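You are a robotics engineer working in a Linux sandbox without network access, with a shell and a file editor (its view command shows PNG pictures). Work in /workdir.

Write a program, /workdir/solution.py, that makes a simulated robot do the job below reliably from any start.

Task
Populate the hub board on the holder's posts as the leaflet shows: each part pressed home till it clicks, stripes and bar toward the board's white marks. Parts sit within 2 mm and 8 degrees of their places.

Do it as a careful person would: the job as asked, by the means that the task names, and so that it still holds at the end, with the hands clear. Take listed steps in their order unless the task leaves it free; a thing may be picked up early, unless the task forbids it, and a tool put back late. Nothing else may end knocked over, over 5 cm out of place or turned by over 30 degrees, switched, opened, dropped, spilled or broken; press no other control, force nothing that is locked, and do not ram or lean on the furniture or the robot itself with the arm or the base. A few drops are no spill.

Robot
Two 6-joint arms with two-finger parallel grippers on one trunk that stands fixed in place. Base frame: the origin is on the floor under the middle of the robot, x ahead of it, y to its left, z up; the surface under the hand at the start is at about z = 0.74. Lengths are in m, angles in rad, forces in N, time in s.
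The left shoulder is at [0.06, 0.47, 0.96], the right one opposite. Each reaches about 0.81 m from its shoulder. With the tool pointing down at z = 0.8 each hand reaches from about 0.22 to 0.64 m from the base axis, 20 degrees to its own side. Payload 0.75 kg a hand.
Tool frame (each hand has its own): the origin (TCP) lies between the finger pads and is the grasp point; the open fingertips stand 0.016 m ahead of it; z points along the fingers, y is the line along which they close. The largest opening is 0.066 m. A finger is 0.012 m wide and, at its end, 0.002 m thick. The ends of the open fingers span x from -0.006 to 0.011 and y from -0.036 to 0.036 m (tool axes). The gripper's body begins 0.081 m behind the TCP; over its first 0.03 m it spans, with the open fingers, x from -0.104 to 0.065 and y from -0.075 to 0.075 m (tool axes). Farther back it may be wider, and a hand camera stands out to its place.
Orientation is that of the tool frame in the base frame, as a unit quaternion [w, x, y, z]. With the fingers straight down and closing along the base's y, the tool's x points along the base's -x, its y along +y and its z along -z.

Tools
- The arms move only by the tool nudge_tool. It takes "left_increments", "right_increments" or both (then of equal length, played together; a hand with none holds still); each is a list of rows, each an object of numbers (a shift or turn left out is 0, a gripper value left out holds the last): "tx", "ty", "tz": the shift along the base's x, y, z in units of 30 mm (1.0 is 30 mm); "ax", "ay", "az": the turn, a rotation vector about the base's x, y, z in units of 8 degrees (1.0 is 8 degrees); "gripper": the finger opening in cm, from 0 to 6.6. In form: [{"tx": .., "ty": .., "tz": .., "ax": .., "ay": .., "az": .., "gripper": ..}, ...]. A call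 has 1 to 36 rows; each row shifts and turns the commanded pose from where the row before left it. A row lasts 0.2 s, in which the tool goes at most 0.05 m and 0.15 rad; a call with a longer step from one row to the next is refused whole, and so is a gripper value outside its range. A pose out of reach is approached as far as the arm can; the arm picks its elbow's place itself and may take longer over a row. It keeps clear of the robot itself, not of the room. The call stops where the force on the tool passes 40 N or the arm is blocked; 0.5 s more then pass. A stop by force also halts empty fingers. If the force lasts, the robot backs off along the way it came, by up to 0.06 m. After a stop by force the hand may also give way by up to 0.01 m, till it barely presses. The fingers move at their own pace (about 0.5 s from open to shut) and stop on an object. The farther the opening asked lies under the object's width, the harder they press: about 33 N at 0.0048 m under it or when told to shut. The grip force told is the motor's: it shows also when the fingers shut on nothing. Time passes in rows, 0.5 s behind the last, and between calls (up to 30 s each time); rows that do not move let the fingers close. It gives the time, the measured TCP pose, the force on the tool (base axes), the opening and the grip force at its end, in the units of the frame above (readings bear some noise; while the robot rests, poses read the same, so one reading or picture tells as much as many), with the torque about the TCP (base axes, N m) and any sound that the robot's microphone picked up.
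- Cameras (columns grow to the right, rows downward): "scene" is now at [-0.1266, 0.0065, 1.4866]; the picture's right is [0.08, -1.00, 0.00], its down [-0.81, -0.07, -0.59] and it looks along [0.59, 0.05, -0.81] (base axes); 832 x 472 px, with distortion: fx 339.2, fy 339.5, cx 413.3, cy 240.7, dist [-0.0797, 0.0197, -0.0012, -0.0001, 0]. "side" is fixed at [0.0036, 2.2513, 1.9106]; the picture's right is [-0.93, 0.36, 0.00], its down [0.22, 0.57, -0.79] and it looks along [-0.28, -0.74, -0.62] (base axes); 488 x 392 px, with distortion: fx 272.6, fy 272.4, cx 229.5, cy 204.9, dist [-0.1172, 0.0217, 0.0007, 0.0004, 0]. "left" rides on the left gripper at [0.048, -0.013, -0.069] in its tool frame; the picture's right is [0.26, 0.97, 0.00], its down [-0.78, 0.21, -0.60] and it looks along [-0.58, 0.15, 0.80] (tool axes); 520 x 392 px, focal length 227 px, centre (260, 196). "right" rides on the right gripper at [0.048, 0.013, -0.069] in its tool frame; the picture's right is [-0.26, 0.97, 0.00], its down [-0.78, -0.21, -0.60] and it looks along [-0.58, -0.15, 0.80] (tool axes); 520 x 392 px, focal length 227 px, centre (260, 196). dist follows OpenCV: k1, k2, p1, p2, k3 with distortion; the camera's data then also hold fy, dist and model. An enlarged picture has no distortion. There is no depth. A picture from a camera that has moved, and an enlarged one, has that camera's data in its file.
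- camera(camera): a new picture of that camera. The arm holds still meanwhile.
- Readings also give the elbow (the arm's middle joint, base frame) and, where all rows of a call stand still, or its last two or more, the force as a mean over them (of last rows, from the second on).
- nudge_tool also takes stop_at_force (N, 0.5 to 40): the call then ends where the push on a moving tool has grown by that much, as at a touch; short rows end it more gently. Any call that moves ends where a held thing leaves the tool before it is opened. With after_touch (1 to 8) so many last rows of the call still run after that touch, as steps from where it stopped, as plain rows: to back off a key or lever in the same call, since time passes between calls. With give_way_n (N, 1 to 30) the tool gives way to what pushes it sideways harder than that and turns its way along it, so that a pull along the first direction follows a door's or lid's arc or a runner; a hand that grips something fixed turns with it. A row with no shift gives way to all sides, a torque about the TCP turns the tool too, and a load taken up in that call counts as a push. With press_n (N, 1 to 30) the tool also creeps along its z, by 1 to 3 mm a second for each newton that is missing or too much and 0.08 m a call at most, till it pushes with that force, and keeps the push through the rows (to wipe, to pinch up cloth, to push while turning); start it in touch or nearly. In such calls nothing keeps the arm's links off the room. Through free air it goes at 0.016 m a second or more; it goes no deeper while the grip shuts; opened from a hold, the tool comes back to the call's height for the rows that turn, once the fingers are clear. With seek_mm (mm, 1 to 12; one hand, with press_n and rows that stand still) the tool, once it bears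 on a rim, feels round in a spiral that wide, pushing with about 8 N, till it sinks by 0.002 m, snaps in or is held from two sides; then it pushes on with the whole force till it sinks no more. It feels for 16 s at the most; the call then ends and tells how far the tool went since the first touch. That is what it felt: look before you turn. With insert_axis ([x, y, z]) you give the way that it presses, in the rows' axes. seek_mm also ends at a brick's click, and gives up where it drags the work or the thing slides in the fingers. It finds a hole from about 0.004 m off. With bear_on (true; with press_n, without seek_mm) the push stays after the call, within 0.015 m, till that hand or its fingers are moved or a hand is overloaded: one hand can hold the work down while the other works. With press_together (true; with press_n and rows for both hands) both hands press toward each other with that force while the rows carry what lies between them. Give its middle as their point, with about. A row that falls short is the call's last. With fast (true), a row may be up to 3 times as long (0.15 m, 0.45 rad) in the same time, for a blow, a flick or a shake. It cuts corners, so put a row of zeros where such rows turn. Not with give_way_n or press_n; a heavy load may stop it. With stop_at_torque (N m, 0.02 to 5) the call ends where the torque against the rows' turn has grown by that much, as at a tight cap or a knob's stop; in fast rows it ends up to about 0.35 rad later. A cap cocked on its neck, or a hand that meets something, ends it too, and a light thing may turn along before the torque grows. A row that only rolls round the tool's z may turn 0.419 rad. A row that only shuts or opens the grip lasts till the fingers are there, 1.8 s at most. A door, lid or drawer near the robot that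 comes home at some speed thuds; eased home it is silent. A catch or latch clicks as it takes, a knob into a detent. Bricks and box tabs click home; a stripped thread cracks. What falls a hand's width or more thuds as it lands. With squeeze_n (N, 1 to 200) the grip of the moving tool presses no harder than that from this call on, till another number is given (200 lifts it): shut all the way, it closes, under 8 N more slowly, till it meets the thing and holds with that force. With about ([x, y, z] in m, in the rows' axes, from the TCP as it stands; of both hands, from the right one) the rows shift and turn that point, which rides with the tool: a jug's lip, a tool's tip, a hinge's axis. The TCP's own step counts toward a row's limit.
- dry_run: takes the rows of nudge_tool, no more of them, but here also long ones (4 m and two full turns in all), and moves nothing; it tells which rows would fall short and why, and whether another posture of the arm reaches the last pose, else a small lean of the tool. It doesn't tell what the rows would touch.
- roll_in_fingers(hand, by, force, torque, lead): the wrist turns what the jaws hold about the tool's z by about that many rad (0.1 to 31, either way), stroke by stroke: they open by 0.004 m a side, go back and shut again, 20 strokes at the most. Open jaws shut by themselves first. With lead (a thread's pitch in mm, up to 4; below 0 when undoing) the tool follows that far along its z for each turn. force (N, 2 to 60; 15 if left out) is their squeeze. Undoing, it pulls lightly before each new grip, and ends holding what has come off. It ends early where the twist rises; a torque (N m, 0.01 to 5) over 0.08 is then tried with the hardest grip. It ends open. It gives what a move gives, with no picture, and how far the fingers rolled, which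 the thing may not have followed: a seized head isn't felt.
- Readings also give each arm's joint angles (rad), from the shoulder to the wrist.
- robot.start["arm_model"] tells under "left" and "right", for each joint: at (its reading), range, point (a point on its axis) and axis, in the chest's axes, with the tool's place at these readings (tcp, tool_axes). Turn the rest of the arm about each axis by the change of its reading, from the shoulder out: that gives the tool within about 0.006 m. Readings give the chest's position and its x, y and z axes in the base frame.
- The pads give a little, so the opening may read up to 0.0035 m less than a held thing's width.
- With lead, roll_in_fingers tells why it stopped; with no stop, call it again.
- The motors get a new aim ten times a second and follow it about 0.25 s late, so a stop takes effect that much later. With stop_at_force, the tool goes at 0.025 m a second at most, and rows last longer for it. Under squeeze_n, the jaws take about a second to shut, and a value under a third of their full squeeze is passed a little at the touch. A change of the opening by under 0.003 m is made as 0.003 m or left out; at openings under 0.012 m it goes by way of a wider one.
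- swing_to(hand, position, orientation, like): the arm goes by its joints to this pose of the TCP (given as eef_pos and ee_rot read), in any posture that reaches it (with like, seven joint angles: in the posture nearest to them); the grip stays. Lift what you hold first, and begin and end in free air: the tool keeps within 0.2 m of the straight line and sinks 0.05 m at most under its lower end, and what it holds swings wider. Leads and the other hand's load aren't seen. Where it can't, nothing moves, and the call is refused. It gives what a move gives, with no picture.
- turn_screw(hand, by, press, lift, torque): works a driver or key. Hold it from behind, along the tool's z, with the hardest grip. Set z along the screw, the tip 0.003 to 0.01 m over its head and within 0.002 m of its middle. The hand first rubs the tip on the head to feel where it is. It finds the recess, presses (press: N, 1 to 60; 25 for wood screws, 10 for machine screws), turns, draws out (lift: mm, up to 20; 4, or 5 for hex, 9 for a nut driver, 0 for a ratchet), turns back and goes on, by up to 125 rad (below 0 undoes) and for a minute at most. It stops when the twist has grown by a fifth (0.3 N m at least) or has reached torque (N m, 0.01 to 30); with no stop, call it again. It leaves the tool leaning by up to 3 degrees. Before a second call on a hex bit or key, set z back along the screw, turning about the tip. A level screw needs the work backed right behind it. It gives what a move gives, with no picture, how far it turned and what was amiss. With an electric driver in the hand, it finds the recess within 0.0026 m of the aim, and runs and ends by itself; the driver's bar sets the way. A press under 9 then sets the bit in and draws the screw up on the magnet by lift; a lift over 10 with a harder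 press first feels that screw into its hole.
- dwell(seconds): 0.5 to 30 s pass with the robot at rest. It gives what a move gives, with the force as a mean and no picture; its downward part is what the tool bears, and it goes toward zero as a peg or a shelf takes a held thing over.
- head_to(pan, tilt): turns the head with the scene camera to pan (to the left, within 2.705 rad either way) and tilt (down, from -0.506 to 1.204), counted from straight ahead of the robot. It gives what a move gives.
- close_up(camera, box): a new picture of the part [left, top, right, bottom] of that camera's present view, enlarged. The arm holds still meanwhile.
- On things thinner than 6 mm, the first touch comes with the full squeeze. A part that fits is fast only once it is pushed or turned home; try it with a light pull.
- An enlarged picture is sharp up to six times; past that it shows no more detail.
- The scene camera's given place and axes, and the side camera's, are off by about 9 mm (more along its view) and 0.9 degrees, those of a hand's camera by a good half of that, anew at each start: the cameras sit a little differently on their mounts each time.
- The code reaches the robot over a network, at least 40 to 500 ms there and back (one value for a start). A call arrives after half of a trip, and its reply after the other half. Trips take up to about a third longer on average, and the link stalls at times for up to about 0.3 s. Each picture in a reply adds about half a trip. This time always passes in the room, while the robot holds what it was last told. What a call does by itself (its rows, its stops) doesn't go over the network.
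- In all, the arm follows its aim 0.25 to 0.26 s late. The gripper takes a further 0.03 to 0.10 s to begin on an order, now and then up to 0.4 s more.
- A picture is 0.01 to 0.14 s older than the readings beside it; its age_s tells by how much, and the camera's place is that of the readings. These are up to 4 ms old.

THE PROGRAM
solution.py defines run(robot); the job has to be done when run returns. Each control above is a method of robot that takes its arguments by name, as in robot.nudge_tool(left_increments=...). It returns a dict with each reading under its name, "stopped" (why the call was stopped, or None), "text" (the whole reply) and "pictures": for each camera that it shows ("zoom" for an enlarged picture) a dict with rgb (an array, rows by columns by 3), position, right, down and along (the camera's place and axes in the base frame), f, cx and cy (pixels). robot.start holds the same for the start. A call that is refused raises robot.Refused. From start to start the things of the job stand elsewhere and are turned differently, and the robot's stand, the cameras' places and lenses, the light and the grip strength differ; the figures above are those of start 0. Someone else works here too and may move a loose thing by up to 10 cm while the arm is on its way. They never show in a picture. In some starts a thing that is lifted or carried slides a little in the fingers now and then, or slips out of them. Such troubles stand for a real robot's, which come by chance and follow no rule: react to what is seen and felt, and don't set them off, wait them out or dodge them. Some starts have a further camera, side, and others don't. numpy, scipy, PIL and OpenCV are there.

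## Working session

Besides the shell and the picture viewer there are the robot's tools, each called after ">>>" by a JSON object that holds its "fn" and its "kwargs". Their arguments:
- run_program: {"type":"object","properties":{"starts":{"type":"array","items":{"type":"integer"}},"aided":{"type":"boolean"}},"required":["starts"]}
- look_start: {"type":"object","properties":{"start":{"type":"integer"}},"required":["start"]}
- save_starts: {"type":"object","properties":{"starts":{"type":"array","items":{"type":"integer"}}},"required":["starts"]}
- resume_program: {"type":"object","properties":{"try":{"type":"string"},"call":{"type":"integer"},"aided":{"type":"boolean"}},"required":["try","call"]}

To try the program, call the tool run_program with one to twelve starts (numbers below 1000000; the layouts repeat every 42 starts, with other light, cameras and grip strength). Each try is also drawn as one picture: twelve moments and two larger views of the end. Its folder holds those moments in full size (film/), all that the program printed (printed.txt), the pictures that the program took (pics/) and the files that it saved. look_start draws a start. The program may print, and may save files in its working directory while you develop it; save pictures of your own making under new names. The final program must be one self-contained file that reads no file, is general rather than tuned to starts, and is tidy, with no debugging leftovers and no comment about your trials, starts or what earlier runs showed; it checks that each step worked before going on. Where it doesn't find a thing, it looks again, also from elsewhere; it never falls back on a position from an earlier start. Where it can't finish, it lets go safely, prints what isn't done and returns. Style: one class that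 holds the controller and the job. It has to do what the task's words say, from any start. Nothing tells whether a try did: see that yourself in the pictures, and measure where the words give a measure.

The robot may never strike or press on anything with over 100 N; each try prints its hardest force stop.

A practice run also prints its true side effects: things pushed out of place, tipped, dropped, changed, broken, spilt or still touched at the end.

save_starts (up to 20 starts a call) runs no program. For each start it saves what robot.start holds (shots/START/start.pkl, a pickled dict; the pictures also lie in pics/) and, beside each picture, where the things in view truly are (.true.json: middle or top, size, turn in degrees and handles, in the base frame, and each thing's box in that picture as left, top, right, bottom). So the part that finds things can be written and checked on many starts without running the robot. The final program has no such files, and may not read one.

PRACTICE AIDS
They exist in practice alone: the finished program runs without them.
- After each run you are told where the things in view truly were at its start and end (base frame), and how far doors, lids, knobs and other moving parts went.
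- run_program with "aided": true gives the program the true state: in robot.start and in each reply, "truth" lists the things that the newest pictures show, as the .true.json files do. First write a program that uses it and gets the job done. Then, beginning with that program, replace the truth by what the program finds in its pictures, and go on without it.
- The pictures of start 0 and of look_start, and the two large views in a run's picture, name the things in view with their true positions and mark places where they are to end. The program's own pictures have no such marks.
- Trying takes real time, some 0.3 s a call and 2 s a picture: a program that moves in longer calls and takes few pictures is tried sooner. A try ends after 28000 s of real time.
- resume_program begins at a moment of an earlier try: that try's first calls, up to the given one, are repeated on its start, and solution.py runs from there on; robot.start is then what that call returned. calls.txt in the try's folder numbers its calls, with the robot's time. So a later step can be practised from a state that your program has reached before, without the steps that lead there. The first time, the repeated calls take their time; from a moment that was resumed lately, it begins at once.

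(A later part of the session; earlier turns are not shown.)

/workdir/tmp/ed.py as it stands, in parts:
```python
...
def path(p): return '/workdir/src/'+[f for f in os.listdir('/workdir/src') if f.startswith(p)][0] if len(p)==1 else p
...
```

>>> {"fn": "run_program", "kwargs": {"starts": [746840,522885,233559,740366,741488,685504,672448,681937,585479,94006,328486,680576], "aided": false}}

```text
start 746840: the program ran to its end; ended at 2874 s after 1293 calls; force stops 0; side effects: none; picture: runs/054_start746840/film.png
truly, at the start (base frame, m): large hub board middle [0.516, 0.145, 0.769], turned -90.0 degrees; upright usb socket middle [0.295, -0.001, 0.753], turned -169.0 degrees; small capacitor middle [0.317, -0.091, 0.754], turned 82.0 degrees; square usb socket middle [0.36, -0.022, 0.755], turned -95.0 degrees; box fuse middle [0.297, 0.118, 0.752], turned 27.0 degrees; small capacitor middle [0.339, -0.07, 0.754], turned -58.0 degrees; large capacitor middle [0.32, 0.046, 0.756], turned 19.0 degrees; upright usb socket middle [0.361, 0.038, 0.753], turned 154.0 degrees; tall crystal middle [0.589, 0.02, 0.752], turned -127.0 degrees; small capacitor middle [0.58, 0.052, 0.754], turned 32.0 degrees; upright usb socket middle [0.306, -0.152, 0.753], turned -74.0 degrees; box fuse middle [0.382, -0.222, 0.752], turned -170.0 degrees; power jack middle [0.384, 0.077, 0.755], turned -63.0 degrees; chip module middle [0.516, -0.144, 0.756], turned -1.0 degrees; box fuse middle [0.299, -0.046, 0.752], turned -142.0 degrees; choke coil middle [0.443, -0.155, 0.763], turned -90.0 degrees
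truly, at the end (base frame, m): large hub board middle [0.469, -0.002, 0.772], turned -90.0 degrees; upright usb socket middle [0.427, -0.016, 0.774], turned -90.0 degrees; small capacitor middle [0.465, 0.04, 0.773], turned -89.0 degrees; box fuse middle [0.446, -0.044, 0.772], turned -90.0 degrees; square usb socket middle [0.51, 0.035, 0.775], turned -90.0 degrees; box fuse middle [0.446, 0.04, 0.772], turned 90.0 degrees; small capacitor middle [0.465, 0.012, 0.773], turned -91.0 degrees; large capacitor middle [0.486, 0.028, 0.777], turned -90.0 degrees; upright usb socket middle [0.427, 0.04, 0.774], turned -90.0 degrees; tall crystal middle [0.485, -0.002, 0.774], turned -89.0 degrees; small capacitor middle [0.465, -0.044, 0.773], turned -89.0 degrees; upright usb socket middle [0.427, 0.012, 0.774], turned -90.0 degrees; box fuse middle [0.446, -0.016, 0.772], turned 90.0 degrees; power jack middle [0.51, -0.039, 0.774], turned -89.0 degrees; chip module middle [0.509, -0.002, 0.778], turned -90.0 degrees; small capacitor middle [0.465, -0.016, 0.773], turned -90.0 degrees

start 522885: the program ran to its end; ended at 4247 s after 1779 calls; force stops 0; side effects: none; picture: runs/054_start522885/film.png
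truly, at the start (base frame, m): large hub board middle [0.566, 0.195, 0.769], turned -90.0 degrees; upright usb socket middle [0.36, 0.041, 0.753], turned 44.0 degrees; box fuse middle [0.334, 0.179, 0.742], turned -26.0 degrees; square usb socket middle [0.419, 0.235, 0.764], turned -90.0 degrees; box fuse middle [0.375, 0.078, 0.752], turned -18.0 degrees; large capacitor middle [0.499, 0.252, 0.756], turned -31.0 degrees; upright usb socket middle [0.349, 0.249, 0.753], turned 55.0 degrees; tall crystal middle [0.368, 0.013, 0.752], turned -104.0 degrees; small capacitor middle [0.372, -0.066, 0.754], turned -60.0 degrees; upright usb socket middle [0.597, -0.134, 0.753], turned -121.0 degrees; power jack middle [0.541, -0.068, 0.755], turned -27.0 degrees; chip module middle [0.563, -0.119, 0.756], turned 65.0 degrees; box fuse middle [0.349, 0.138, 0.752], turned -113.0 degrees; choke coil middle [0.375, -0.096, 0.756], turned 14.0 degrees; upright usb socket middle [0.431, -0.226, 0.743], turned -90.0 degrees; hub kit board middle [0.491, 0.045, 0.752], turned -90.0 degrees
truly, at the end (base frame, m): large hub board middle [0.515, 0.042, 0.772], turned -90.0 degrees; upright usb socket middle [0.473, 0.028, 0.774], turned -90.0 degrees; small capacitor middle [0.511, 0.056, 0.773], turned -89.0 degrees; box fuse middle [0.492, 0.084, 0.772], turned 90.0 degrees; square usb socket middle [0.556, 0.08, 0.775], turned -89.0 degrees; box fuse middle [0.492, 0.028, 0.772], turned -89.0 degrees; small capacitor middle [0.511, 0.084, 0.773], turned -90.0 degrees; large capacitor middle [0.532, 0.072, 0.777], turned -90.0 degrees; upright usb socket middle [0.473, 0.056, 0.774], turned -90.0 degrees; tall crystal middle [0.531, 0.042, 0.774], turned 92.0 degrees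; small capacitor middle [0.512, 0.0, 0.773], turned -91.0 degrees; upright usb socket middle [0.473, 0.084, 0.774], turned -90.0 degrees; box fuse middle [0.493, 0.0, 0.772], turned -89.0 degrees; power jack middle [0.557, 0.006, 0.774], turned -90.0 degrees; chip module middle [0.555, 0.043, 0.778], turned -88.0 degrees; small capacitor middle [0.511, 0.028, 0.773], turned -89.0 degrees

start 233559: the program ran to its end; ended at 2832 s after 1339 calls; force stops 0; side effects: none; picture: runs/054_start233559/film.png
truly, at the start (base frame, m): large hub board middle [0.516, 0.145, 0.769], turned -90.0 degrees; upright usb socket middle [0.352, -0.091, 0.753], turned 93.0 degrees; small capacitor middle [0.445, 0.162, 0.754], turned -36.0 degrees; box fuse middle [0.347, 0.019, 0.752], turned 93.0 degrees; square usb socket middle [0.299, 0.069, 0.755], turned -134.0 degrees; box fuse middle [0.384, 0.008, 0.752], turned 169.0 degrees; large capacitor middle [0.343, -0.065, 0.756], turned -8.0 degrees; upright usb socket middle [0.435, 0.09, 0.753], turned 174.0 degrees; tall crystal middle [0.257, 0.022, 0.742], turned -102.0 degrees; small capacitor middle [0.301, -0.077, 0.754], turned 17.0 degrees; upright usb socket middle [0.486, -0.146, 0.753], turned -12.0 degrees; box fuse middle [0.349, -0.239, 0.742], turned 34.0 degrees; power jack middle [0.34, -0.014, 0.755], turned 49.0 degrees; chip module middle [0.26, -0.128, 0.746], turned 82.0 degrees; choke coil middle [0.268, -0.201, 0.746], turned 142.0 degrees; upright usb socket middle [0.462, -0.238, 0.743], turned 121.0 degrees
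truly, at the end (base frame, m): large hub board middle [0.471, -0.005, 0.772], turned -90.0 degrees; upright usb socket middle [0.429, -0.047, 0.774], turned -90.0 degrees; small capacitor middle [0.467, -0.019, 0.773], turned -90.0 degrees; box fuse middle [0.448, 0.009, 0.772], turned -91.0 degrees; square usb socket middle [0.512, 0.032, 0.775], turned -91.0 degrees; box fuse middle [0.448, -0.019, 0.772], turned 90.0 degrees; large capacitor middle [0.488, 0.025, 0.777], turned -91.0 degrees; upright usb socket middle [0.429, 0.037, 0.774], turned -90.0 degrees; small capacitor middle [0.467, 0.037, 0.773], turned -92.0 degrees; upright usb socket middle [0.429, 0.009, 0.774], turned -89.0 degrees; power jack middle [0.512, -0.042, 0.774], turned -91.0 degrees; chip module middle [0.511, -0.005, 0.778], turned -90.0 degrees; choke coil middle [0.488, -0.035, 0.774], turned 93.0 degrees; upright usb socket middle [0.429, -0.019, 0.774], turned -91.0 degrees; yellow towel middle [0.661, 0.381, 0.762], its own corners [[0.713, 0.492, 0.747], [0.617, 0.48, 0.741], [0.6, 0.423, 0.749], [0.739, 0.289, 0.741]], 20% lying open; teal t-shirt middle [0.618, -0.579, 0.786], its own corners (two of the hem, then the upper outer ends) [[0.519, -0.536, 0.742], [0.551, -0.555, 0.741], [0.521, -0.619, 0.77], [0.521, -0.604, 0.744]], the middle of its top edge [0.676, -0.6, 0.818], 12% lying open

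start 740366: the program ran to its end; ended at 3224 s after 1357 calls; force stops 0; side effects: none; picture: runs/054_start740366/film.png
truly, at the start (base frame, m): large hub board middle [0.566, 0.195, 0.769], turned -90.0 degrees; upright usb socket middle [0.374, -0.013, 0.753], turned -109.0 degrees; small capacitor middle [0.347, 0.085, 0.754], turned 21.0 degrees; box fuse middle [0.422, 0.258, 0.752], turned -131.0 degrees; square usb socket middle [0.353, 0.179, 0.757], turned -159.0 degrees; small capacitor middle [0.315, -0.033, 0.744], turned -91.0 degrees; large capacitor middle [0.615, 0.098, 0.756], turned 65.0 degrees; upright usb socket middle [0.321, 0.241, 0.743], turned -178.0 degrees; tall crystal middle [0.386, -0.048, 0.752], turned 134.0 degrees; small capacitor middle [0.332, 0.04, 0.744], turned -108.0 degrees; upright usb socket middle [0.332, -0.103, 0.746], turned 89.0 degrees; power jack middle [0.593, -0.062, 0.755], turned -101.0 degrees; chip module middle [0.529, -0.091, 0.756], turned 153.0 degrees; small capacitor middle [0.441, -0.199, 0.744], turned 180.0 degrees; box fuse middle [0.432, -0.041, 0.752], turned 75.0 degrees; choke coil middle [0.379, -0.104, 0.756], turned -15.0 degrees
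truly, at the end (base frame, m): large hub board middle [0.519, 0.047, 0.772], turned -90.0 degrees; upright usb socket middle [0.477, 0.061, 0.774], turned -89.0 degrees; small capacitor middle [0.515, 0.061, 0.773], turned -91.0 degrees; box fuse middle [0.496, 0.033, 0.772], turned -89.0 degrees; square usb socket middle [0.559, 0.084, 0.775], turned -90.0 degrees; small capacitor middle [0.515, 0.033, 0.773], turned -89.0 degrees; large capacitor middle [0.536, 0.077, 0.777], turned -92.0 degrees; upright usb socket middle [0.476, 0.089, 0.774], turned -90.0 degrees; tall crystal middle [0.535, 0.047, 0.774], turned 90.0 degrees; small capacitor middle [0.514, 0.089, 0.773], turned -89.0 degrees; upright usb socket middle [0.477, 0.033, 0.774], turned -90.0 degrees; box fuse middle [0.496, 0.005, 0.772], turned -90.0 degrees; power jack middle [0.56, 0.01, 0.774], turned -90.0 degrees; chip module middle [0.559, 0.047, 0.778], turned -90.0 degrees; small capacitor middle [0.515, 0.005, 0.773], turned -89.0 degrees; box fuse middle [0.496, 0.061, 0.772], turned 90.0 degrees

start 741488: the program ran to its end; ended at 2820 s after 1326 calls; force stops 0; side effects: none; picture: runs/054_start741488/film.png
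truly, at the start (base frame, m): large hub board middle [0.566, 0.195, 0.769], turned -90.0 degrees; upright usb socket middle [0.366, 0.041, 0.753], turned -119.0 degrees; box fuse middle [0.414, 0.075, 0.752], turned -111.0 degrees; square usb socket middle [0.389, 0.11, 0.755], turned 133.0 degrees; box fuse middle [0.358, -0.071, 0.752], turned -33.0 degrees; small capacitor middle [0.489, 0.14, 0.754], turned 15.0 degrees; large capacitor middle [0.633, 0.092, 0.756], turned 59.0 degrees; upright usb socket middle [0.352, -0.007, 0.753], turned 47.0 degrees; tall crystal middle [0.56, -0.048, 0.752], turned -96.0 degrees; small capacitor middle [0.423, 0.103, 0.754], turned 36.0 degrees; upright usb socket middle [0.373, -0.132, 0.753], turned 118.0 degrees; box fuse middle [0.419, -0.214, 0.742], turned 133.0 degrees; power jack middle [0.33, 0.079, 0.745], turned -93.0 degrees; chip module middle [0.535, -0.117, 0.756], turned -105.0 degrees; small capacitor middle [0.531, -0.183, 0.744], turned 17.0 degrees; box fuse middle [0.333, 0.14, 0.742], turned -2.0 degrees
truly, at the end (base frame, m): large hub board middle [0.519, 0.046, 0.772], turned -90.0 degrees; upright usb socket middle [0.477, 0.004, 0.774], turned -90.0 degrees; small capacitor middle [0.514, 0.088, 0.773], turned -89.0 degrees; box fuse middle [0.495, 0.06, 0.772], turned -89.0 degrees; square usb socket middle [0.559, 0.084, 0.775], turned -89.0 degrees; box fuse middle [0.496, 0.004, 0.772], turned -89.0 degrees; small capacitor middle [0.514, 0.06, 0.773], turned -90.0 degrees; large capacitor middle [0.535, 0.076, 0.777], turned -91.0 degrees; upright usb socket middle [0.477, 0.032, 0.774], turned -90.0 degrees; tall crystal middle [0.535, 0.046, 0.774], turned 91.0 degrees; small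 capacitor middle [0.515, 0.032, 0.773], turned -91.0 degrees; upright usb socket middle [0.476, 0.06, 0.774], turned -89.0 degrees; box fuse middle [0.496, 0.032, 0.772], turned -89.0 degrees; power jack middle [0.56, 0.01, 0.774], turned -89.0 degrees; chip module middle [0.559, 0.047, 0.778], turned -90.0 degrees; small capacitor middle [0.515, 0.004, 0.773], turned -90.0 degrees

start 685504: the program ran to its end; ended at 3576 s after 1534 calls; force stops 0; side effects: none; picture: runs/054_start685504/film.png
truly, at the start (base frame, m): large hub board middle [0.516, 0.145, 0.769], turned -90.0 degrees; upright usb socket middle [0.37, 0.192, 0.764], turned -70.0 degrees; small capacitor middle [0.342, 0.008, 0.754], turned 95.0 degrees; square usb socket middle [0.368, -0.003, 0.755], turned 62.0 degrees; small capacitor middle [0.354, 0.06, 0.754], turned 117.0 degrees; large capacitor middle [0.6, 0.156, 0.749], turned 24.0 degrees; upright usb socket middle [0.298, 0.152, 0.753], turned 123.0 degrees; tall crystal middle [0.307, -0.011, 0.752], turned 49.0 degrees; small capacitor middle [0.285, 0.068, 0.744], turned 158.0 degrees; upright usb socket middle [0.267, -0.149, 0.743], turned 179.0 degrees; box fuse middle [0.322, -0.211, 0.752], turned -13.0 degrees; power jack middle [0.625, 0.086, 0.749], turned 15.0 degrees; chip module middle [0.327, -0.168, 0.756], turned -179.0 degrees; box fuse middle [0.344, -0.091, 0.752], turned -117.0 degrees; choke coil middle [0.525, -0.137, 0.756], turned 135.0 degrees; upright usb socket middle [0.428, -0.239, 0.743], turned 112.0 degrees
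truly, at the end (base frame, m): large hub board middle [0.473, -0.002, 0.772], turned -91.0 degrees; upright usb socket middle [0.43, -0.015, 0.774], turned -90.0 degrees; small capacitor middle [0.469, 0.04, 0.773], turned -90.0 degrees; box fuse middle [0.449, -0.044, 0.772], turned -92.0 degrees; square usb socket middle [0.514, 0.034, 0.775], turned -92.0 degrees; box fuse middle [0.45, 0.012, 0.772], turned -93.0 degrees; small capacitor middle [0.469, 0.012, 0.773], turned -91.0 degrees; large capacitor middle [0.49, 0.028, 0.777], turned -91.0 degrees; upright usb socket middle [0.431, 0.013, 0.774], turned -90.0 degrees; tall crystal middle [0.489, -0.002, 0.774], turned -91.0 degrees; small capacitor middle [0.468, -0.044, 0.773], turned -92.0 degrees; upright usb socket middle [0.43, -0.043, 0.774], turned -91.0 degrees; box fuse middle [0.449, -0.016, 0.772], turned -92.0 degrees; power jack middle [0.513, -0.04, 0.774], turned -90.0 degrees; chip module middle [0.513, -0.003, 0.778], turned -91.0 degrees; small capacitor middle [0.468, -0.016, 0.773], turned -92.0 degrees

start 672448: the program ran to its end; ended at 3376 s after 1472 calls; force stops 2, the hardest at 40 N; side effects: none; picture: runs/054_start672448/film.png
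truly, at the start (base frame, m): large hub board middle [0.516, 0.145, 0.769], turned -90.0 degrees; upright usb socket middle [0.354, -0.08, 0.753], turned -140.0 degrees; small capacitor middle [0.306, 0.032, 0.754], turned 9.0 degrees; box fuse middle [0.347, 0.009, 0.752], turned 6.0 degrees; square usb socket middle [0.356, 0.037, 0.755], turned -49.0 degrees; box fuse middle [0.411, 0.133, 0.762], turned 116.0 degrees; large capacitor middle [0.626, 0.04, 0.746], turned -58.0 degrees; upright usb socket middle [0.287, 0.092, 0.748], turned 122.0 degrees; tall crystal middle [0.3, 0.202, 0.752], turned -8.0 degrees; small capacitor middle [0.371, 0.008, 0.754], turned -2.0 degrees; upright usb socket middle [0.559, -0.156, 0.753], turned 157.0 degrees; box fuse middle [0.52, -0.236, 0.742], turned 113.0 degrees; power jack middle [0.468, -0.098, 0.755], turned 111.0 degrees; chip module middle [0.507, -0.174, 0.756], turned 16.0 degrees; small capacitor middle [0.334, -0.207, 0.754], turned 41.0 degrees; box fuse middle [0.341, 0.069, 0.752], turned 77.0 degrees
truly, at the end (base frame, m): large hub board middle [0.471, -0.007, 0.772], turned -91.0 degrees; upright usb socket middle [0.429, 0.008, 0.774], turned -91.0 degrees; small capacitor middle [0.467, 0.008, 0.773], turned -91.0 degrees; box fuse middle [0.448, 0.036, 0.772], turned 89.0 degrees; square usb socket middle [0.512, 0.03, 0.775], turned -90.0 degrees; box fuse middle [0.448, 0.008, 0.772], turned 88.0 degrees; small capacitor middle [0.466, -0.048, 0.773], turned -91.0 degrees; large capacitor middle [0.488, 0.023, 0.777], turned -89.0 degrees; upright usb socket middle [0.429, 0.036, 0.774], turned -91.0 degrees; tall crystal middle [0.487, -0.007, 0.774], turned 89.0 degrees; small capacitor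 middle [0.466, -0.02, 0.773], turned -91.0 degrees; upright usb socket middle [0.428, -0.02, 0.774], turned -91.0 degrees; box fuse middle [0.447, -0.048, 0.772], turned 90.0 degrees; power jack middle [0.511, -0.044, 0.774], turned -92.0 degrees; chip module middle [0.511, -0.007, 0.778], turned -91.0 degrees; small capacitor middle [0.467, 0.036, 0.773], turned -91.0 degrees

start 681937: the program ran to its end; ended at 3040 s after 1347 calls; force stops 0; side effects: none; picture: runs/054_start681937/film.png
truly, at the start (base frame, m): large hub board middle [0.566, 0.145, 0.769], turned -90.0 degrees; upright usb socket middle [0.429, 0.049, 0.753], turned 6.0 degrees; small capacitor middle [0.38, 0.078, 0.754], turned -16.0 degrees; box fuse middle [0.388, -0.01, 0.752], turned -142.0 degrees; square usb socket middle [0.55, -0.102, 0.755], turned -73.0 degrees; box fuse middle [0.346, -0.01, 0.752], turned -15.0 degrees; large capacitor middle [0.49, 0.12, 0.756], turned 29.0 degrees; upright usb socket middle [0.344, 0.06, 0.753], turned 115.0 degrees; tall crystal middle [0.616, -0.025, 0.752], turned 70.0 degrees; small capacitor middle [0.487, 0.178, 0.754], turned -42.0 degrees; upright usb socket middle [0.408, -0.155, 0.763], turned -90.0 degrees; box fuse middle [0.326, -0.251, 0.742], turned -11.0 degrees; power jack middle [0.355, 0.108, 0.755], turned 87.0 degrees; chip module middle [0.383, -0.182, 0.756], turned -84.0 degrees; small capacitor middle [0.537, -0.283, 0.744], turned -151.0 degrees; box fuse middle [0.433, 0.077, 0.752], turned 29.0 degrees
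truly, at the end (base frame, m): large hub board middle [0.516, -0.008, 0.772], turned -90.0 degrees; upright usb socket middle [0.475, -0.05, 0.774], turned -90.0 degrees; small capacitor middle [0.512, -0.022, 0.773], turned -88.0 degrees; box fuse middle [0.493, 0.034, 0.772], turned 90.0 degrees; square usb socket middle [0.557, 0.029, 0.775], turned -91.0 degrees; box fuse middle [0.493, -0.022, 0.772], turned 91.0 degrees; large capacitor middle [0.533, 0.022, 0.777], turned -90.0 degrees; upright usb socket middle [0.474, -0.022, 0.774], turned -89.0 degrees; tall crystal middle [0.532, -0.008, 0.774], turned -89.0 degrees; small capacitor middle [0.512, 0.034, 0.773], turned -90.0 degrees; upright usb socket middle [0.474, 0.006, 0.774], turned -89.0 degrees; box fuse middle [0.493, 0.006, 0.772], turned -89.0 degrees; power jack middle [0.558, -0.045, 0.774], turned -90.0 degrees; chip module middle [0.556, -0.008, 0.778], turned -90.0 degrees; small capacitor middle [0.512, 0.006, 0.773], turned -88.0 degrees; box fuse middle [0.494, -0.05, 0.772], turned 91.0 degrees

start 585479: the program ran to its end; ended at 3341 s after 1474 calls; force stops 0; side effects: none; picture: runs/054_start585479/film.png
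truly, at the start (base frame, m): large hub board middle [0.516, 0.045, 0.769], turned -90.0 degrees; upright usb socket middle [0.37, -0.064, 0.753], turned 125.0 degrees; small capacitor middle [0.455, 0.169, 0.744], turned -127.0 degrees; box fuse middle [0.473, -0.202, 0.752], turned -9.0 degrees; square usb socket middle [0.26, 0.022, 0.75], turned -107.0 degrees; box fuse middle [0.338, 0.107, 0.752], turned 81.0 degrees; small capacitor middle [0.328, 0.041, 0.763], turned 109.0 degrees; large capacitor middle [0.345, -0.114, 0.756], turned 77.0 degrees; upright usb socket middle [0.568, -0.166, 0.753], turned 138.0 degrees; tall crystal middle [0.613, 0.063, 0.742], turned 177.0 degrees; upright usb socket middle [0.482, -0.285, 0.753], turned 161.0 degrees; box fuse middle [0.299, -0.35, 0.742], turned -47.0 degrees; power jack middle [0.295, -0.072, 0.755], turned 159.0 degrees; chip module middle [0.311, -0.223, 0.756], turned 114.0 degrees; small capacitor middle [0.502, -0.368, 0.744], turned 20.0 degrees; box fuse middle [0.35, -0.154, 0.752], turned -23.0 degrees
truly, at the end (base frame, m): large hub board middle [0.471, -0.106, 0.772], turned -90.0 degrees; upright usb socket middle [0.429, -0.092, 0.774], turned -90.0 degrees; small capacitor middle [0.467, -0.092, 0.773], turned -91.0 degrees; box fuse middle [0.448, -0.12, 0.772], turned 90.0 degrees; square usb socket middle [0.513, -0.069, 0.775], turned -90.0 degrees; box fuse middle [0.448, -0.148, 0.772], turned -91.0 degrees; small capacitor middle [0.468, -0.064, 0.773], turned -90.0 degrees; large capacitor middle [0.489, -0.076, 0.777], turned -91.0 degrees; upright usb socket middle [0.429, -0.12, 0.774], turned -90.0 degrees; tall crystal middle [0.487, -0.106, 0.774], turned -90.0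 degrees; small capacitor middle [0.467, -0.148, 0.773], turned -90.0 degrees; upright usb socket middle [0.43, -0.064, 0.774], turned -90.0 degrees; power jack middle [0.512, -0.143, 0.774], turned -90.0 degrees; chip module middle [0.511, -0.106, 0.778], turned -90.0 degrees; small capacitor middle [0.467, -0.12, 0.773], turned -91.0 degrees; box fuse middle [0.448, -0.092, 0.772], turned 89.0 degrees

start 94006: the program ran to its end; ended at 3761 s after 1463 calls; force stops 0; side effects: none; picture: runs/054_start94006/film.png
truly, at the start (base frame, m): large hub board middle [0.566, 0.195, 0.769], turned -90.0 degrees; upright usb socket middle [0.493, 0.209, 0.753], turned 102.0 degrees; small capacitor middle [0.405, 0.026, 0.754], turned -174.0 degrees; square usb socket middle [0.313, 0.051, 0.745], turned 173.0 degrees; small capacitor middle [0.582, -0.065, 0.754], turned 159.0 degrees; large capacitor middle [0.669, 0.205, 0.746], turned -7.0 degrees; upright usb socket middle [0.321, 0.206, 0.743], turned 78.0 degrees; small capacitor middle [0.608, -0.03, 0.754], turned 114.0 degrees; upright usb socket middle [0.317, -0.059, 0.743], turned -170.0 degrees; box fuse middle [0.481, -0.199, 0.742], turned -46.0 degrees; power jack middle [0.692, 0.126, 0.745], turned 133.0 degrees; chip module middle [0.576, -0.132, 0.756], turned 134.0 degrees; box fuse middle [0.382, 0.0, 0.752], turned -139.0 degrees; choke coil middle [0.529, -0.133, 0.756], turned 148.0 degrees; upright usb socket middle [0.434, -0.233, 0.743], turned 153.0 degrees; hub kit board middle [0.491, 0.045, 0.752], turned -90.0 degrees
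truly, at the end (base frame, m): large hub board middle [0.517, 0.047, 0.772], turned -90.0 degrees; upright usb socket middle [0.475, 0.089, 0.774], turned -91.0 degrees; small capacitor middle [0.513, 0.033, 0.773], turned -90.0 degrees; box fuse middle [0.494, 0.033, 0.772], turned 91.0 degrees; square usb socket middle [0.558, 0.084, 0.775], turned -90.0 degrees; box fuse middle [0.494, 0.061, 0.772], turned -91.0 degrees; small capacitor middle [0.513, 0.061, 0.773], turned -91.0 degrees; large capacitor middle [0.534, 0.077, 0.777], turned -89.0 degrees; upright usb socket middle [0.475, 0.005, 0.774], turned -89.0 degrees; tall crystal middle [0.533, 0.047, 0.774], turned -89.0 degrees; small capacitor middle [0.513, 0.089, 0.773], turned -90.0 degrees; upright usb socket middle [0.475, 0.033, 0.774], turned -89.0 degrees; box fuse middle [0.494, 0.005, 0.772], turned 90.0 degrees; power jack middle [0.558, 0.01, 0.774], turned -90.0 degrees; chip module middle [0.557, 0.047, 0.778], turned -90.0 degrees; small capacitor middle [0.513, 0.005, 0.774], turned -88.0 degrees

start 328486: the program ran to its end; ended at 2762 s after 1299 calls; force stops 0; side effects: none; picture: runs/054_start328486/film.png
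truly, at the start (base frame, m): large hub board middle [0.516, 0.195, 0.769], turned -90.0 degrees; upright usb socket middle [0.364, 0.109, 0.753], turned 173.0 degrees; small capacitor middle [0.295, 0.171, 0.754], turned -80.0 degrees; box fuse middle [0.336, 0.122, 0.752], turned 8.0 degrees; square usb socket middle [0.328, 0.273, 0.748], turned -4.0 degrees; box fuse middle [0.437, 0.178, 0.752], turned -16.0 degrees; small capacitor middle [0.372, 0.015, 0.754], turned 2.0 degrees; large capacitor middle [0.311, 0.005, 0.756], turned 82.0 degrees; upright usb socket middle [0.365, 0.082, 0.753], turned 108.0 degrees; tall crystal middle [0.439, 0.222, 0.752], turned -115.0 degrees; small capacitor middle [0.332, -0.023, 0.754], turned -3.0 degrees; upright usb socket middle [0.282, -0.111, 0.747], turned 162.0 degrees; box fuse middle [0.536, -0.151, 0.752], turned 16.0 degrees; power jack middle [0.294, 0.064, 0.755], turned 175.0 degrees; chip module middle [0.494, -0.13, 0.756], turned -40.0 degrees; small capacitor middle [0.521, -0.196, 0.744], turned 178.0 degrees
truly, at the end (base frame, m): large hub board middle [0.47, 0.044, 0.772], turned -90.0 degrees; upright usb socket middle [0.428, 0.002, 0.774], turned -90.0 degrees; small capacitor middle [0.466, 0.086, 0.773], turned -89.0 degrees; box fuse middle [0.447, 0.002, 0.772], turned -90.0 degrees; square usb socket middle [0.511, 0.081, 0.775], turned -93.0 degrees; box fuse middle [0.447, 0.058, 0.772], turned 90.0 degrees; small capacitor middle [0.466, 0.002, 0.773], turned -90.0 degrees; large capacitor middle [0.487, 0.074, 0.777], turned -90.0 degrees; upright usb socket middle [0.428, 0.03, 0.774], turned -90.0 degrees; tall crystal middle [0.486, 0.044, 0.774], turned 90.0 degrees;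 small capacitor middle [0.466, 0.03, 0.773], turned -89.0 degrees; upright usb socket middle [0.428, 0.086, 0.774], turned -89.0 degrees; box fuse middle [0.447, 0.03, 0.772], turned -89.0 degrees; power jack middle [0.511, 0.007, 0.774], turned -90.0 degrees; chip module middle [0.51, 0.044, 0.778], turned -90.0 degrees; small capacitor middle [0.466, 0.058, 0.773], turned -90.0 degrees

start 680576: the program ran to its end; ended at 3170 s after 1434 calls; force stops 0; side effects: none; picture: runs/054_start680576/film.png
truly, at the start (base frame, m): large hub board middle [0.516, 0.145, 0.769], turned -90.0 degrees; upright usb socket middle [0.38, 0.031, 0.753], turned -145.0 degrees; small capacitor middle [0.271, -0.008, 0.744], turned -137.0 degrees; box fuse middle [0.327, -0.023, 0.752], turned 35.0 degrees; square usb socket middle [0.284, 0.186, 0.751], turned -107.0 degrees; box fuse middle [0.359, 0.069, 0.752], turned 162.0 degrees; small capacitor middle [0.306, 0.028, 0.754], turned -15.0 degrees; large capacitor middle [0.321, 0.058, 0.756], turned 84.0 degrees; upright usb socket middle [0.3, -0.1, 0.753], turned 144.0 degrees; tall crystal middle [0.296, 0.134, 0.752], turned -128.0 degrees; small capacitor middle [0.328, -0.116, 0.754], turned -72.0 degrees; upright usb socket middle [0.476, -0.155, 0.753], turned 145.0 degrees; power jack middle [0.442, 0.106, 0.755], turned -58.0 degrees; chip module middle [0.401, -0.155, 0.758], turned -90.0 degrees; small capacitor middle [0.28, -0.191, 0.744], turned -96.0 degrees; box fuse middle [0.368, -0.039, 0.752], turned -95.0 degrees
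truly, at the end (base frame, m): large hub board middle [0.468, -0.008, 0.772], turned -90.0 degrees; upright usb socket middle [0.426, 0.035, 0.774], turned -92.0 degrees; small capacitor middle [0.464, -0.022, 0.773], turned -90.0 degrees; box fuse middle [0.445, -0.021, 0.772], turned -90.0 degrees; square usb socket middle [0.509, 0.029, 0.775], turned -91.0 degrees; box fuse middle [0.445, 0.035, 0.772], turned 90.0 degrees; small capacitor middle [0.464, 0.006, 0.773], turned -91.0 degrees; large capacitor middle [0.485, 0.022, 0.777], turned -90.0 degrees; upright usb socket middle [0.426, -0.021, 0.774], turned -91.0 degrees; tall crystal middle [0.484, -0.008, 0.774], turned -91.0 degrees; small capacitor middle [0.464, 0.034, 0.773], turned -90.0 degrees; upright usb socket middle [0.425, -0.049, 0.774], turned -91.0 degrees; box fuse middle [0.444, -0.049, 0.772], turned -91.0 degrees; power jack middle [0.508, -0.045, 0.774], turned -91.0 degrees; chip module middle [0.508, -0.008, 0.778], turned -90.0 degrees; small capacitor middle [0.463, -0.05, 0.773], turned -90.0 degrees
```

```bash
cd /workdir; for d in runs/054_*; do echo $d "printed: [$(cat $d/printed.txt)]" $(ls $d/film | tr '\n' ' '); done | cut -c1-260; python - <<'EOF'
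import glob,cv2,numpy as np,os
order=[746840, 522885, 233559, 740366, 741488, 685504, 672448, 681937, 585479, 94006, 328486, 680576]
for s in order:
    d=f'runs/054_start{s}'
    ps=sorted(glob.glob(d+'/pics/*_zoom.png'),key=lambda p:int(os.path.basename(p).split('_')[0]))
    print(s,[os.path.basename(p).split('_')[0] for p in ps[-6:]])
    print('   ',' | '.join(l.strip() for l in open(d+'/calls.txt').readlines()[-10:]).replace('nudge_tool','n').replace('close_up','PIC'))
EOF
```

```text
runs/054_start233559 printed: [] 00_0s.png 01_62s.png 02_126s.png 03_267s.png 04_425s.png 05_664s.png 06_913s.png 07_1141s.png 08_1411s.png 09_1944s.png 10_2396s.png 11_2832s.png
runs/054_start328486 printed: [] 00_0s.png 01_55s.png 02_144s.png 03_235s.png 04_394s.png 05_614s.png 06_944s.png 07_1169s.png 08_1444s.png 09_1776s.png 10_2313s.png 11_2762s.png
runs/054_start522885 printed: [] 00_0s.png 01_88s.png 02_204s.png 03_430s.png 04_834s.png 05_1146s.png 06_1409s.png 07_1927s.png 08_2649s.png 09_3258s.png 10_3803s.png 11_4247s.png
runs/054_start585479 printed: [] 00_0s.png 01_58s.png 02_154s.png 03_264s.png 04_521s.png 05_806s.png 06_1121s.png 07_1380s.png 08_1902s.png 09_2340s.png 10_3038s.png 11_3341s.png
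runs/054_start672448 printed: [] 00_0s.png 01_77s.png 02_143s.png 03_309s.png 04_603s.png 05_831s.png 06_1139s.png 07_1412s.png 08_1935s.png 09_2645s.png 10_2933s.png 11_3376s.png
runs/054_start680576 printed: [] 00_0s.png 01_54s.png 02_154s.png 03_252s.png 04_496s.png 05_766s.png 06_1066s.png 07_1325s.png 08_1825s.png 09_2247s.png 10_2908s.png 11_3170s.png
runs/054_start681937 printed: [] 00_0s.png 01_54s.png 02_139s.png 03_235s.png 04_478s.png 05_745s.png 06_1021s.png 07_1266s.png 08_1742s.png 09_2143s.png 10_2781s.png 11_3040s.png
runs/054_start685504 printed: [] 00_0s.png 01_91s.png 02_157s.png 03_340s.png 04_559s.png 05_957s.png 06_1193s.png 07_1634s.png 08_2009s.png 09_2753s.png 10_3213s.png 11_3576s.png
runs/054_start740366 printed: [] 00_0s.png 01_54s.png 02_158s.png 03_266s.png 04_517s.png 05_807s.png 06_1110s.png 07_1375s.png 08_1880s.png 09_2313s.png 10_3007s.png 11_3224s.png
runs/054_start741488 printed: [] 00_0s.png 01_52s.png 02_117s.png 03_251s.png 04_407s.png 05_652s.png 06_895s.png 07_1106s.png 08_1376s.png 09_1898s.png 10_2338s.png 11_2820s.png
runs/054_start746840 printed: [] 00_0s.png 01_58s.png 02_109s.png 03_240s.png 04_405s.png 05_655s.png 06_897s.png 07_1124s.png 08_1387s.png 09_1919s.png 10_2359s.png 11_2874s.png
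runs/054_start94006 printed: [] 00_0s.png 01_76s.png 02_146s.png 03_315s.png 04_631s.png 05_977s.png 06_1208s.png 07_1652s.png 08_2271s.png 09_2945s.png 10_3272s.png 11_3761s.png
746840 ['1340', '1346', '1347', '1357', '1359', '1361']
    1284 2852.2 s n | 1285 2854.6 s n | 1286 2856.5 s n | 1287 2856.6 s PIC | 1288 2860.5 s n | 1289 2860.7 s PIC | 1290 2864.6 s n | 1291 2864.8 s PIC | 1292 2869.7 s n | 1293 2873.4 s n
522885 ['1815', '1827', '1828', '1851', '1853', '1855']
    1770 4220.6 s n | 1771 4222.8 s n | 1772 4225.6 s n | 1773 4226.0 s PIC | 1774 4229.9 s n | 1775 4230.3 s PIC | 1776 4235.2 s n | 1777 4235.6 s PIC | 1778 4241.6 s n | 1779 4246.3 s n
233559 ['1390', '1400', '1402', '1404', '1405', '1407']
    1330 2811.2 s PIC | 1331 2815.5 s n | 1332 2815.5 s PIC | 1333 2819.3 s n | 1334 2819.3 s PIC | 1335 2819.8 s PIC | 1336 2822.1 s n | 1337 2822.2 s PIC | 1338 2828.6 s n | 1339 2831.8 s n
740366 ['1409', '1410', '1422', '1424', '1426', '1429']
    1348 3194.5 s n | 1349 3194.8 s PIC | 1350 3200.4 s n | 1351 3200.7 s PIC | 1352 3205.5 s n | 1353 3205.8 s PIC | 1354 3212.2 s n | 1355 3215.6 s n | 1356 3215.9 s PIC | 1357 3223.4 s n
741488 ['1370', '1378', '1379', '1390', '1392', '1394']
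    1317 2796.3 s n | 1318 2798.3 s n | 1319 2800.5 s n | 1320 2800.6 s PIC | 1321 2805.0 s n | 1322 2805.1 s PIC | 1323 2809.2 s n | 1324 2809.4 s PIC | 1325 2812.9 s n | 1326 2819.5 s n
685504 ['1589', '1590', '1600', '1602', '1605', '1606']
    1525 3553.3 s n | 1526 3554.5 s n | 1527 3554.7 s PIC | 1528 3558.8 s n | 1529 3559.0 s PIC | 1530 3563.8 s n | 1531 3564.0 s PIC | 1532 3564.5 s PIC | 1533 3570.1 s n | 1534 3575.8 s n
672448 ['1514', '1525', '1526', '1540', '1542', '1546']
    1463 3351.0 s n | 1464 3353.0 s n | 1465 3353.2 s PIC | 1466 3358.1 s n | 1467 3358.2 s PIC | 1468 3362.5 s n | 1469 3370.6 s n | 1470 3371.7 s n | 1471 3371.8 s PIC | 1472 3376.2 s n
681937 ['1401', '1402', '1412', '1414', '1416', '1418']
    1338 3016.7 s n | 1339 3016.8 s PIC | 1340 3020.9 s n | 1341 3021.1 s PIC | 1342 3024.8 s n | 1343 3025.0 s PIC | 1344 3027.2 s n | 1345 3027.4 s PIC | 1346 3034.3 s n | 1347 3040.0 s n
585479 ['1528', '1529', '1539', '1541', '1543', '1544']
    1465 3315.3 s n | 1466 3315.4 s PIC | 1467 3320.7 s n | 1468 3320.9 s PIC | 1469 3326.3 s n | 1470 3326.5 s PIC | 1471 3327.0 s PIC | 1472 3331.6 s n | 1473 3339.5 s n | 1474 3341.0 s n
94006 ['1519', '1520', '1524', '1525', '1535', '1537']
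    1454 3737.9 s n | 1455 3739.3 s n | 1456 3741.0 s n | 1457 3743.5 s n | 1458 3746.0 s n | 1459 3746.3 s PIC | 1460 3750.6 s n | 1461 3751.0 s PIC | 1462 3755.7 s n | 1463 3760.9 s n
328486 ['1343', '1350', '1351', '1362', '1364', '1366']
    1290 2741.1 s n | 1291 2743.1 s n | 1292 2744.9 s n | 1293 2745.0 s PIC | 1294 2748.0 s n | 1295 2748.1 s PIC | 1296 2751.8 s n | 1297 2751.9 s PIC | 1298 2755.4 s n | 1299 2761.7 s n
680576 ['1480', '1488', '1489', '1501', '1503', '1505']
    1425 3147.4 s n | 1426 3149.7 s n | 1427 3151.6 s n | 1428 3151.7 s PIC | 1429 3155.6 s n | 1430 3155.7 s PIC | 1431 3159.8 s n | 1432 3160.0 s PIC | 1433 3166.8 s n | 1434 3170.2 s n
```

View /workdir/runs/054_start672448/film.png

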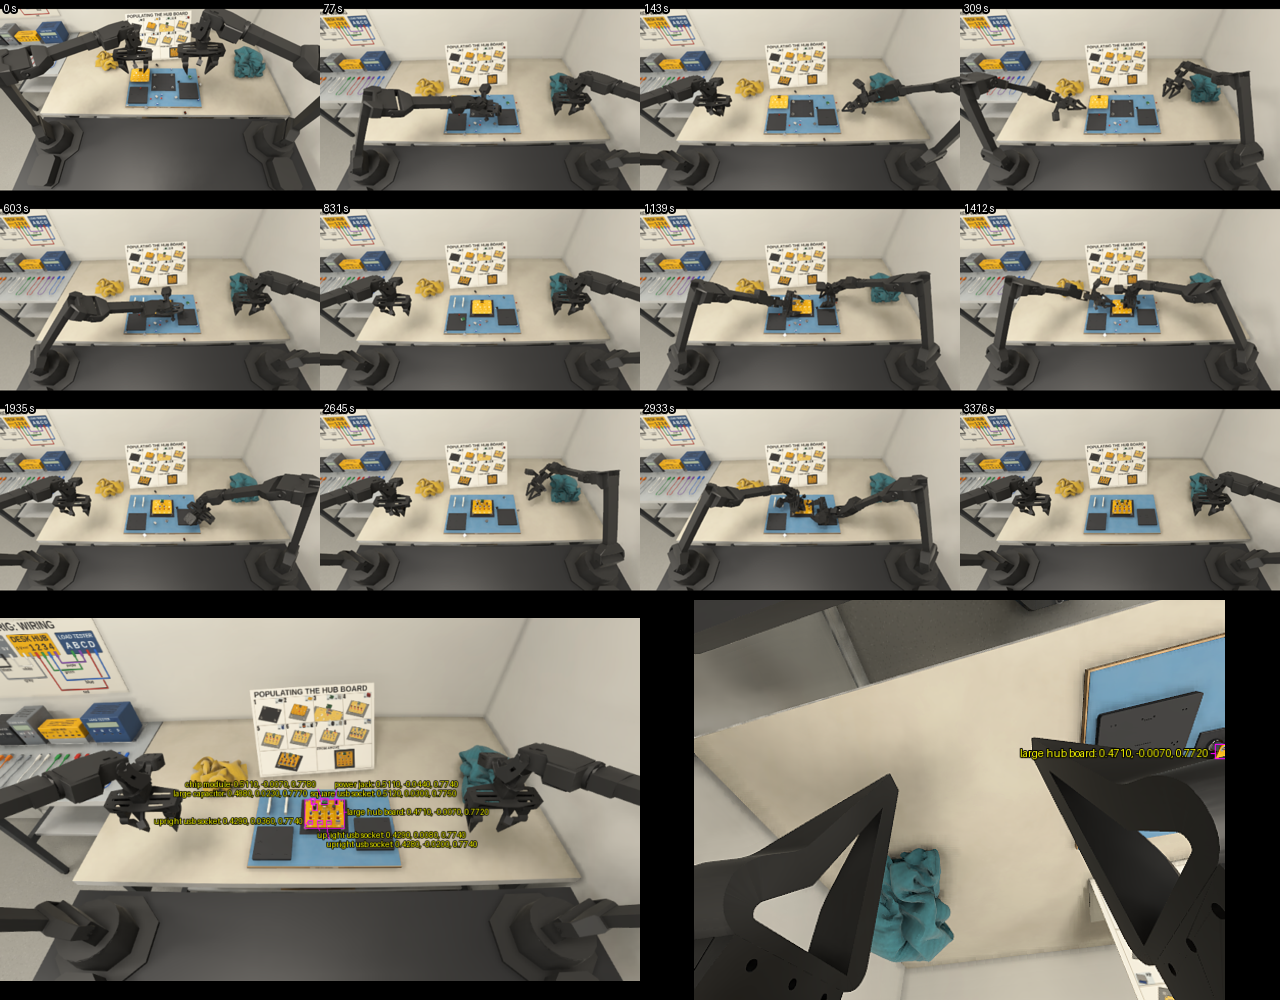

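```bash
cd /workdir; python - <<'EOF'
import glob,cv2,numpy as np,os,json
order=[746840, 522885, 233559, 740366, 741488, 685504, 672448, 681937, 585479, 94006, 328486, 680576]
rows=[]
for s in order:
    d=f'runs/054_start{s}'
    ps=sorted(glob.glob(d+'/pics/*_zoom.png'),key=lambda p:int(os.path.basename(p).split('_')[0]))
    calls=[l.split() for l in open(d+'/calls.txt')]
    n=sum(c[-1]=='close_up' for c in calls)
    # inspection = the trailing run of pictures that are at most 4 calls apart
    num=[int(os.path.basename(p).split('_')[0]) for p in ps]
    k=len(ps)-1
    while num[k]-num[k-1]<=4: k-=1
    print(s,'close_up calls',n,'files',len(ps),'inspection pictures',len(ps)-k,'first file',num[0],'first call',next(c[0] for c in calls if c[-1]=='close_up'))
    ims=[cv2.resize(cv2.imread(p),(520,392)) for p in ps[k:k+2]]
    for im in ims: cv2.putText(im,str(s),(5,20),0,.6,(0,0,255),2)
    rows.append(np.hstack(ims))
for i in range(2):
    r=rows[6*i:6*i+6]
    cv2.imwrite(f'tmp/end{i}.png',np.hstack([np.vstack(r[:3]),np.vstack(r[3:])]))
EOF
awk '{print $NF}' runs/054_start746840/calls.txt | sort | uniq -c; head -30 runs/054_start746840/calls.txt | tr '\n' '|'; echo; ls runs/054_start746840/pics | grep png | sort -n | head -24 | tr '\n' ' '
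```

```text
746840 close_up calls 325 files 325 inspection pictures 3 first file 6 first call 5
522885 close_up calls 421 files 421 inspection pictures 3 first file 6 first call 5
233559 close_up calls 328 files 328 inspection pictures 5 first file 6 first call 5
740366 close_up calls 332 files 332 inspection pictures 4 first file 6 first call 5
741488 close_up calls 328 files 328 inspection pictures 3 first file 6 first call 5
685504 close_up calls 373 files 373 inspection pictures 4 first file 6 first call 5
672448 close_up calls 405 files 405 inspection pictures 3 first file 6 first call 5
681937 close_up calls 342 files 342 inspection pictures 4 first file 6 first call 5
585479 close_up calls 386 files 386 inspection pictures 4 first file 6 first call 5
94006 close_up calls 376 files 376 inspection pictures 2 first file 6 first call 5
328486 close_up calls 328 files 328 inspection pictures 3 first file 6 first call 5
680576 close_up calls 353 files 353 inspection pictures 3 first file 6 first call 5
      1 camera
    325 close_up
      1 head_to
    966 nudge_tool
1 2.6 s nudge_tool|2 5.6 s nudge_tool|3 6.9 s head_to|4 7.2 s camera|5 7.4 s close_up|6 10.8 s nudge_tool|7 11.0 s close_up|8 18.9 s nudge_tool|9 19.0 s close_up|10 23.5 s nudge_tool|11 23.6 s close_up|12 27.4 s nudge_tool|13 27.6 s close_up|14 36.3 s nudge_tool|15 38.4 s nudge_tool|16 38.6 s close_up|17 44.3 s nudge_tool|18 44.5 s close_up|19 50.5 s nudge_tool|20 50.6 s close_up|21 53.9 s nudge_tool|22 54.1 s close_up|23 57.6 s nudge_tool|24 57.8 s close_up|25 66.4 s nudge_tool|26 67.3 s nudge_tool|27 67.6 s close_up|28 72.0 s nudge_tool|29 72.2 s close_up|30 75.0 s nudge_tool|
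000_left.png 000_right.png 000_scene.png 000_side.png 005_scene.png 006_zoom.png 008_zoom.png 011_zoom.png 013_zoom.png 016_zoom.png 020_zoom.png 023_zoom.png 026_zoom.png 028_zoom.png 031_zoom.png 035_zoom.png 038_zoom.png 040_zoom.png 043_zoom.png 047_zoom.png 049_zoom.png 052_zoom.png 055_zoom.png 058_zoom.png 
```

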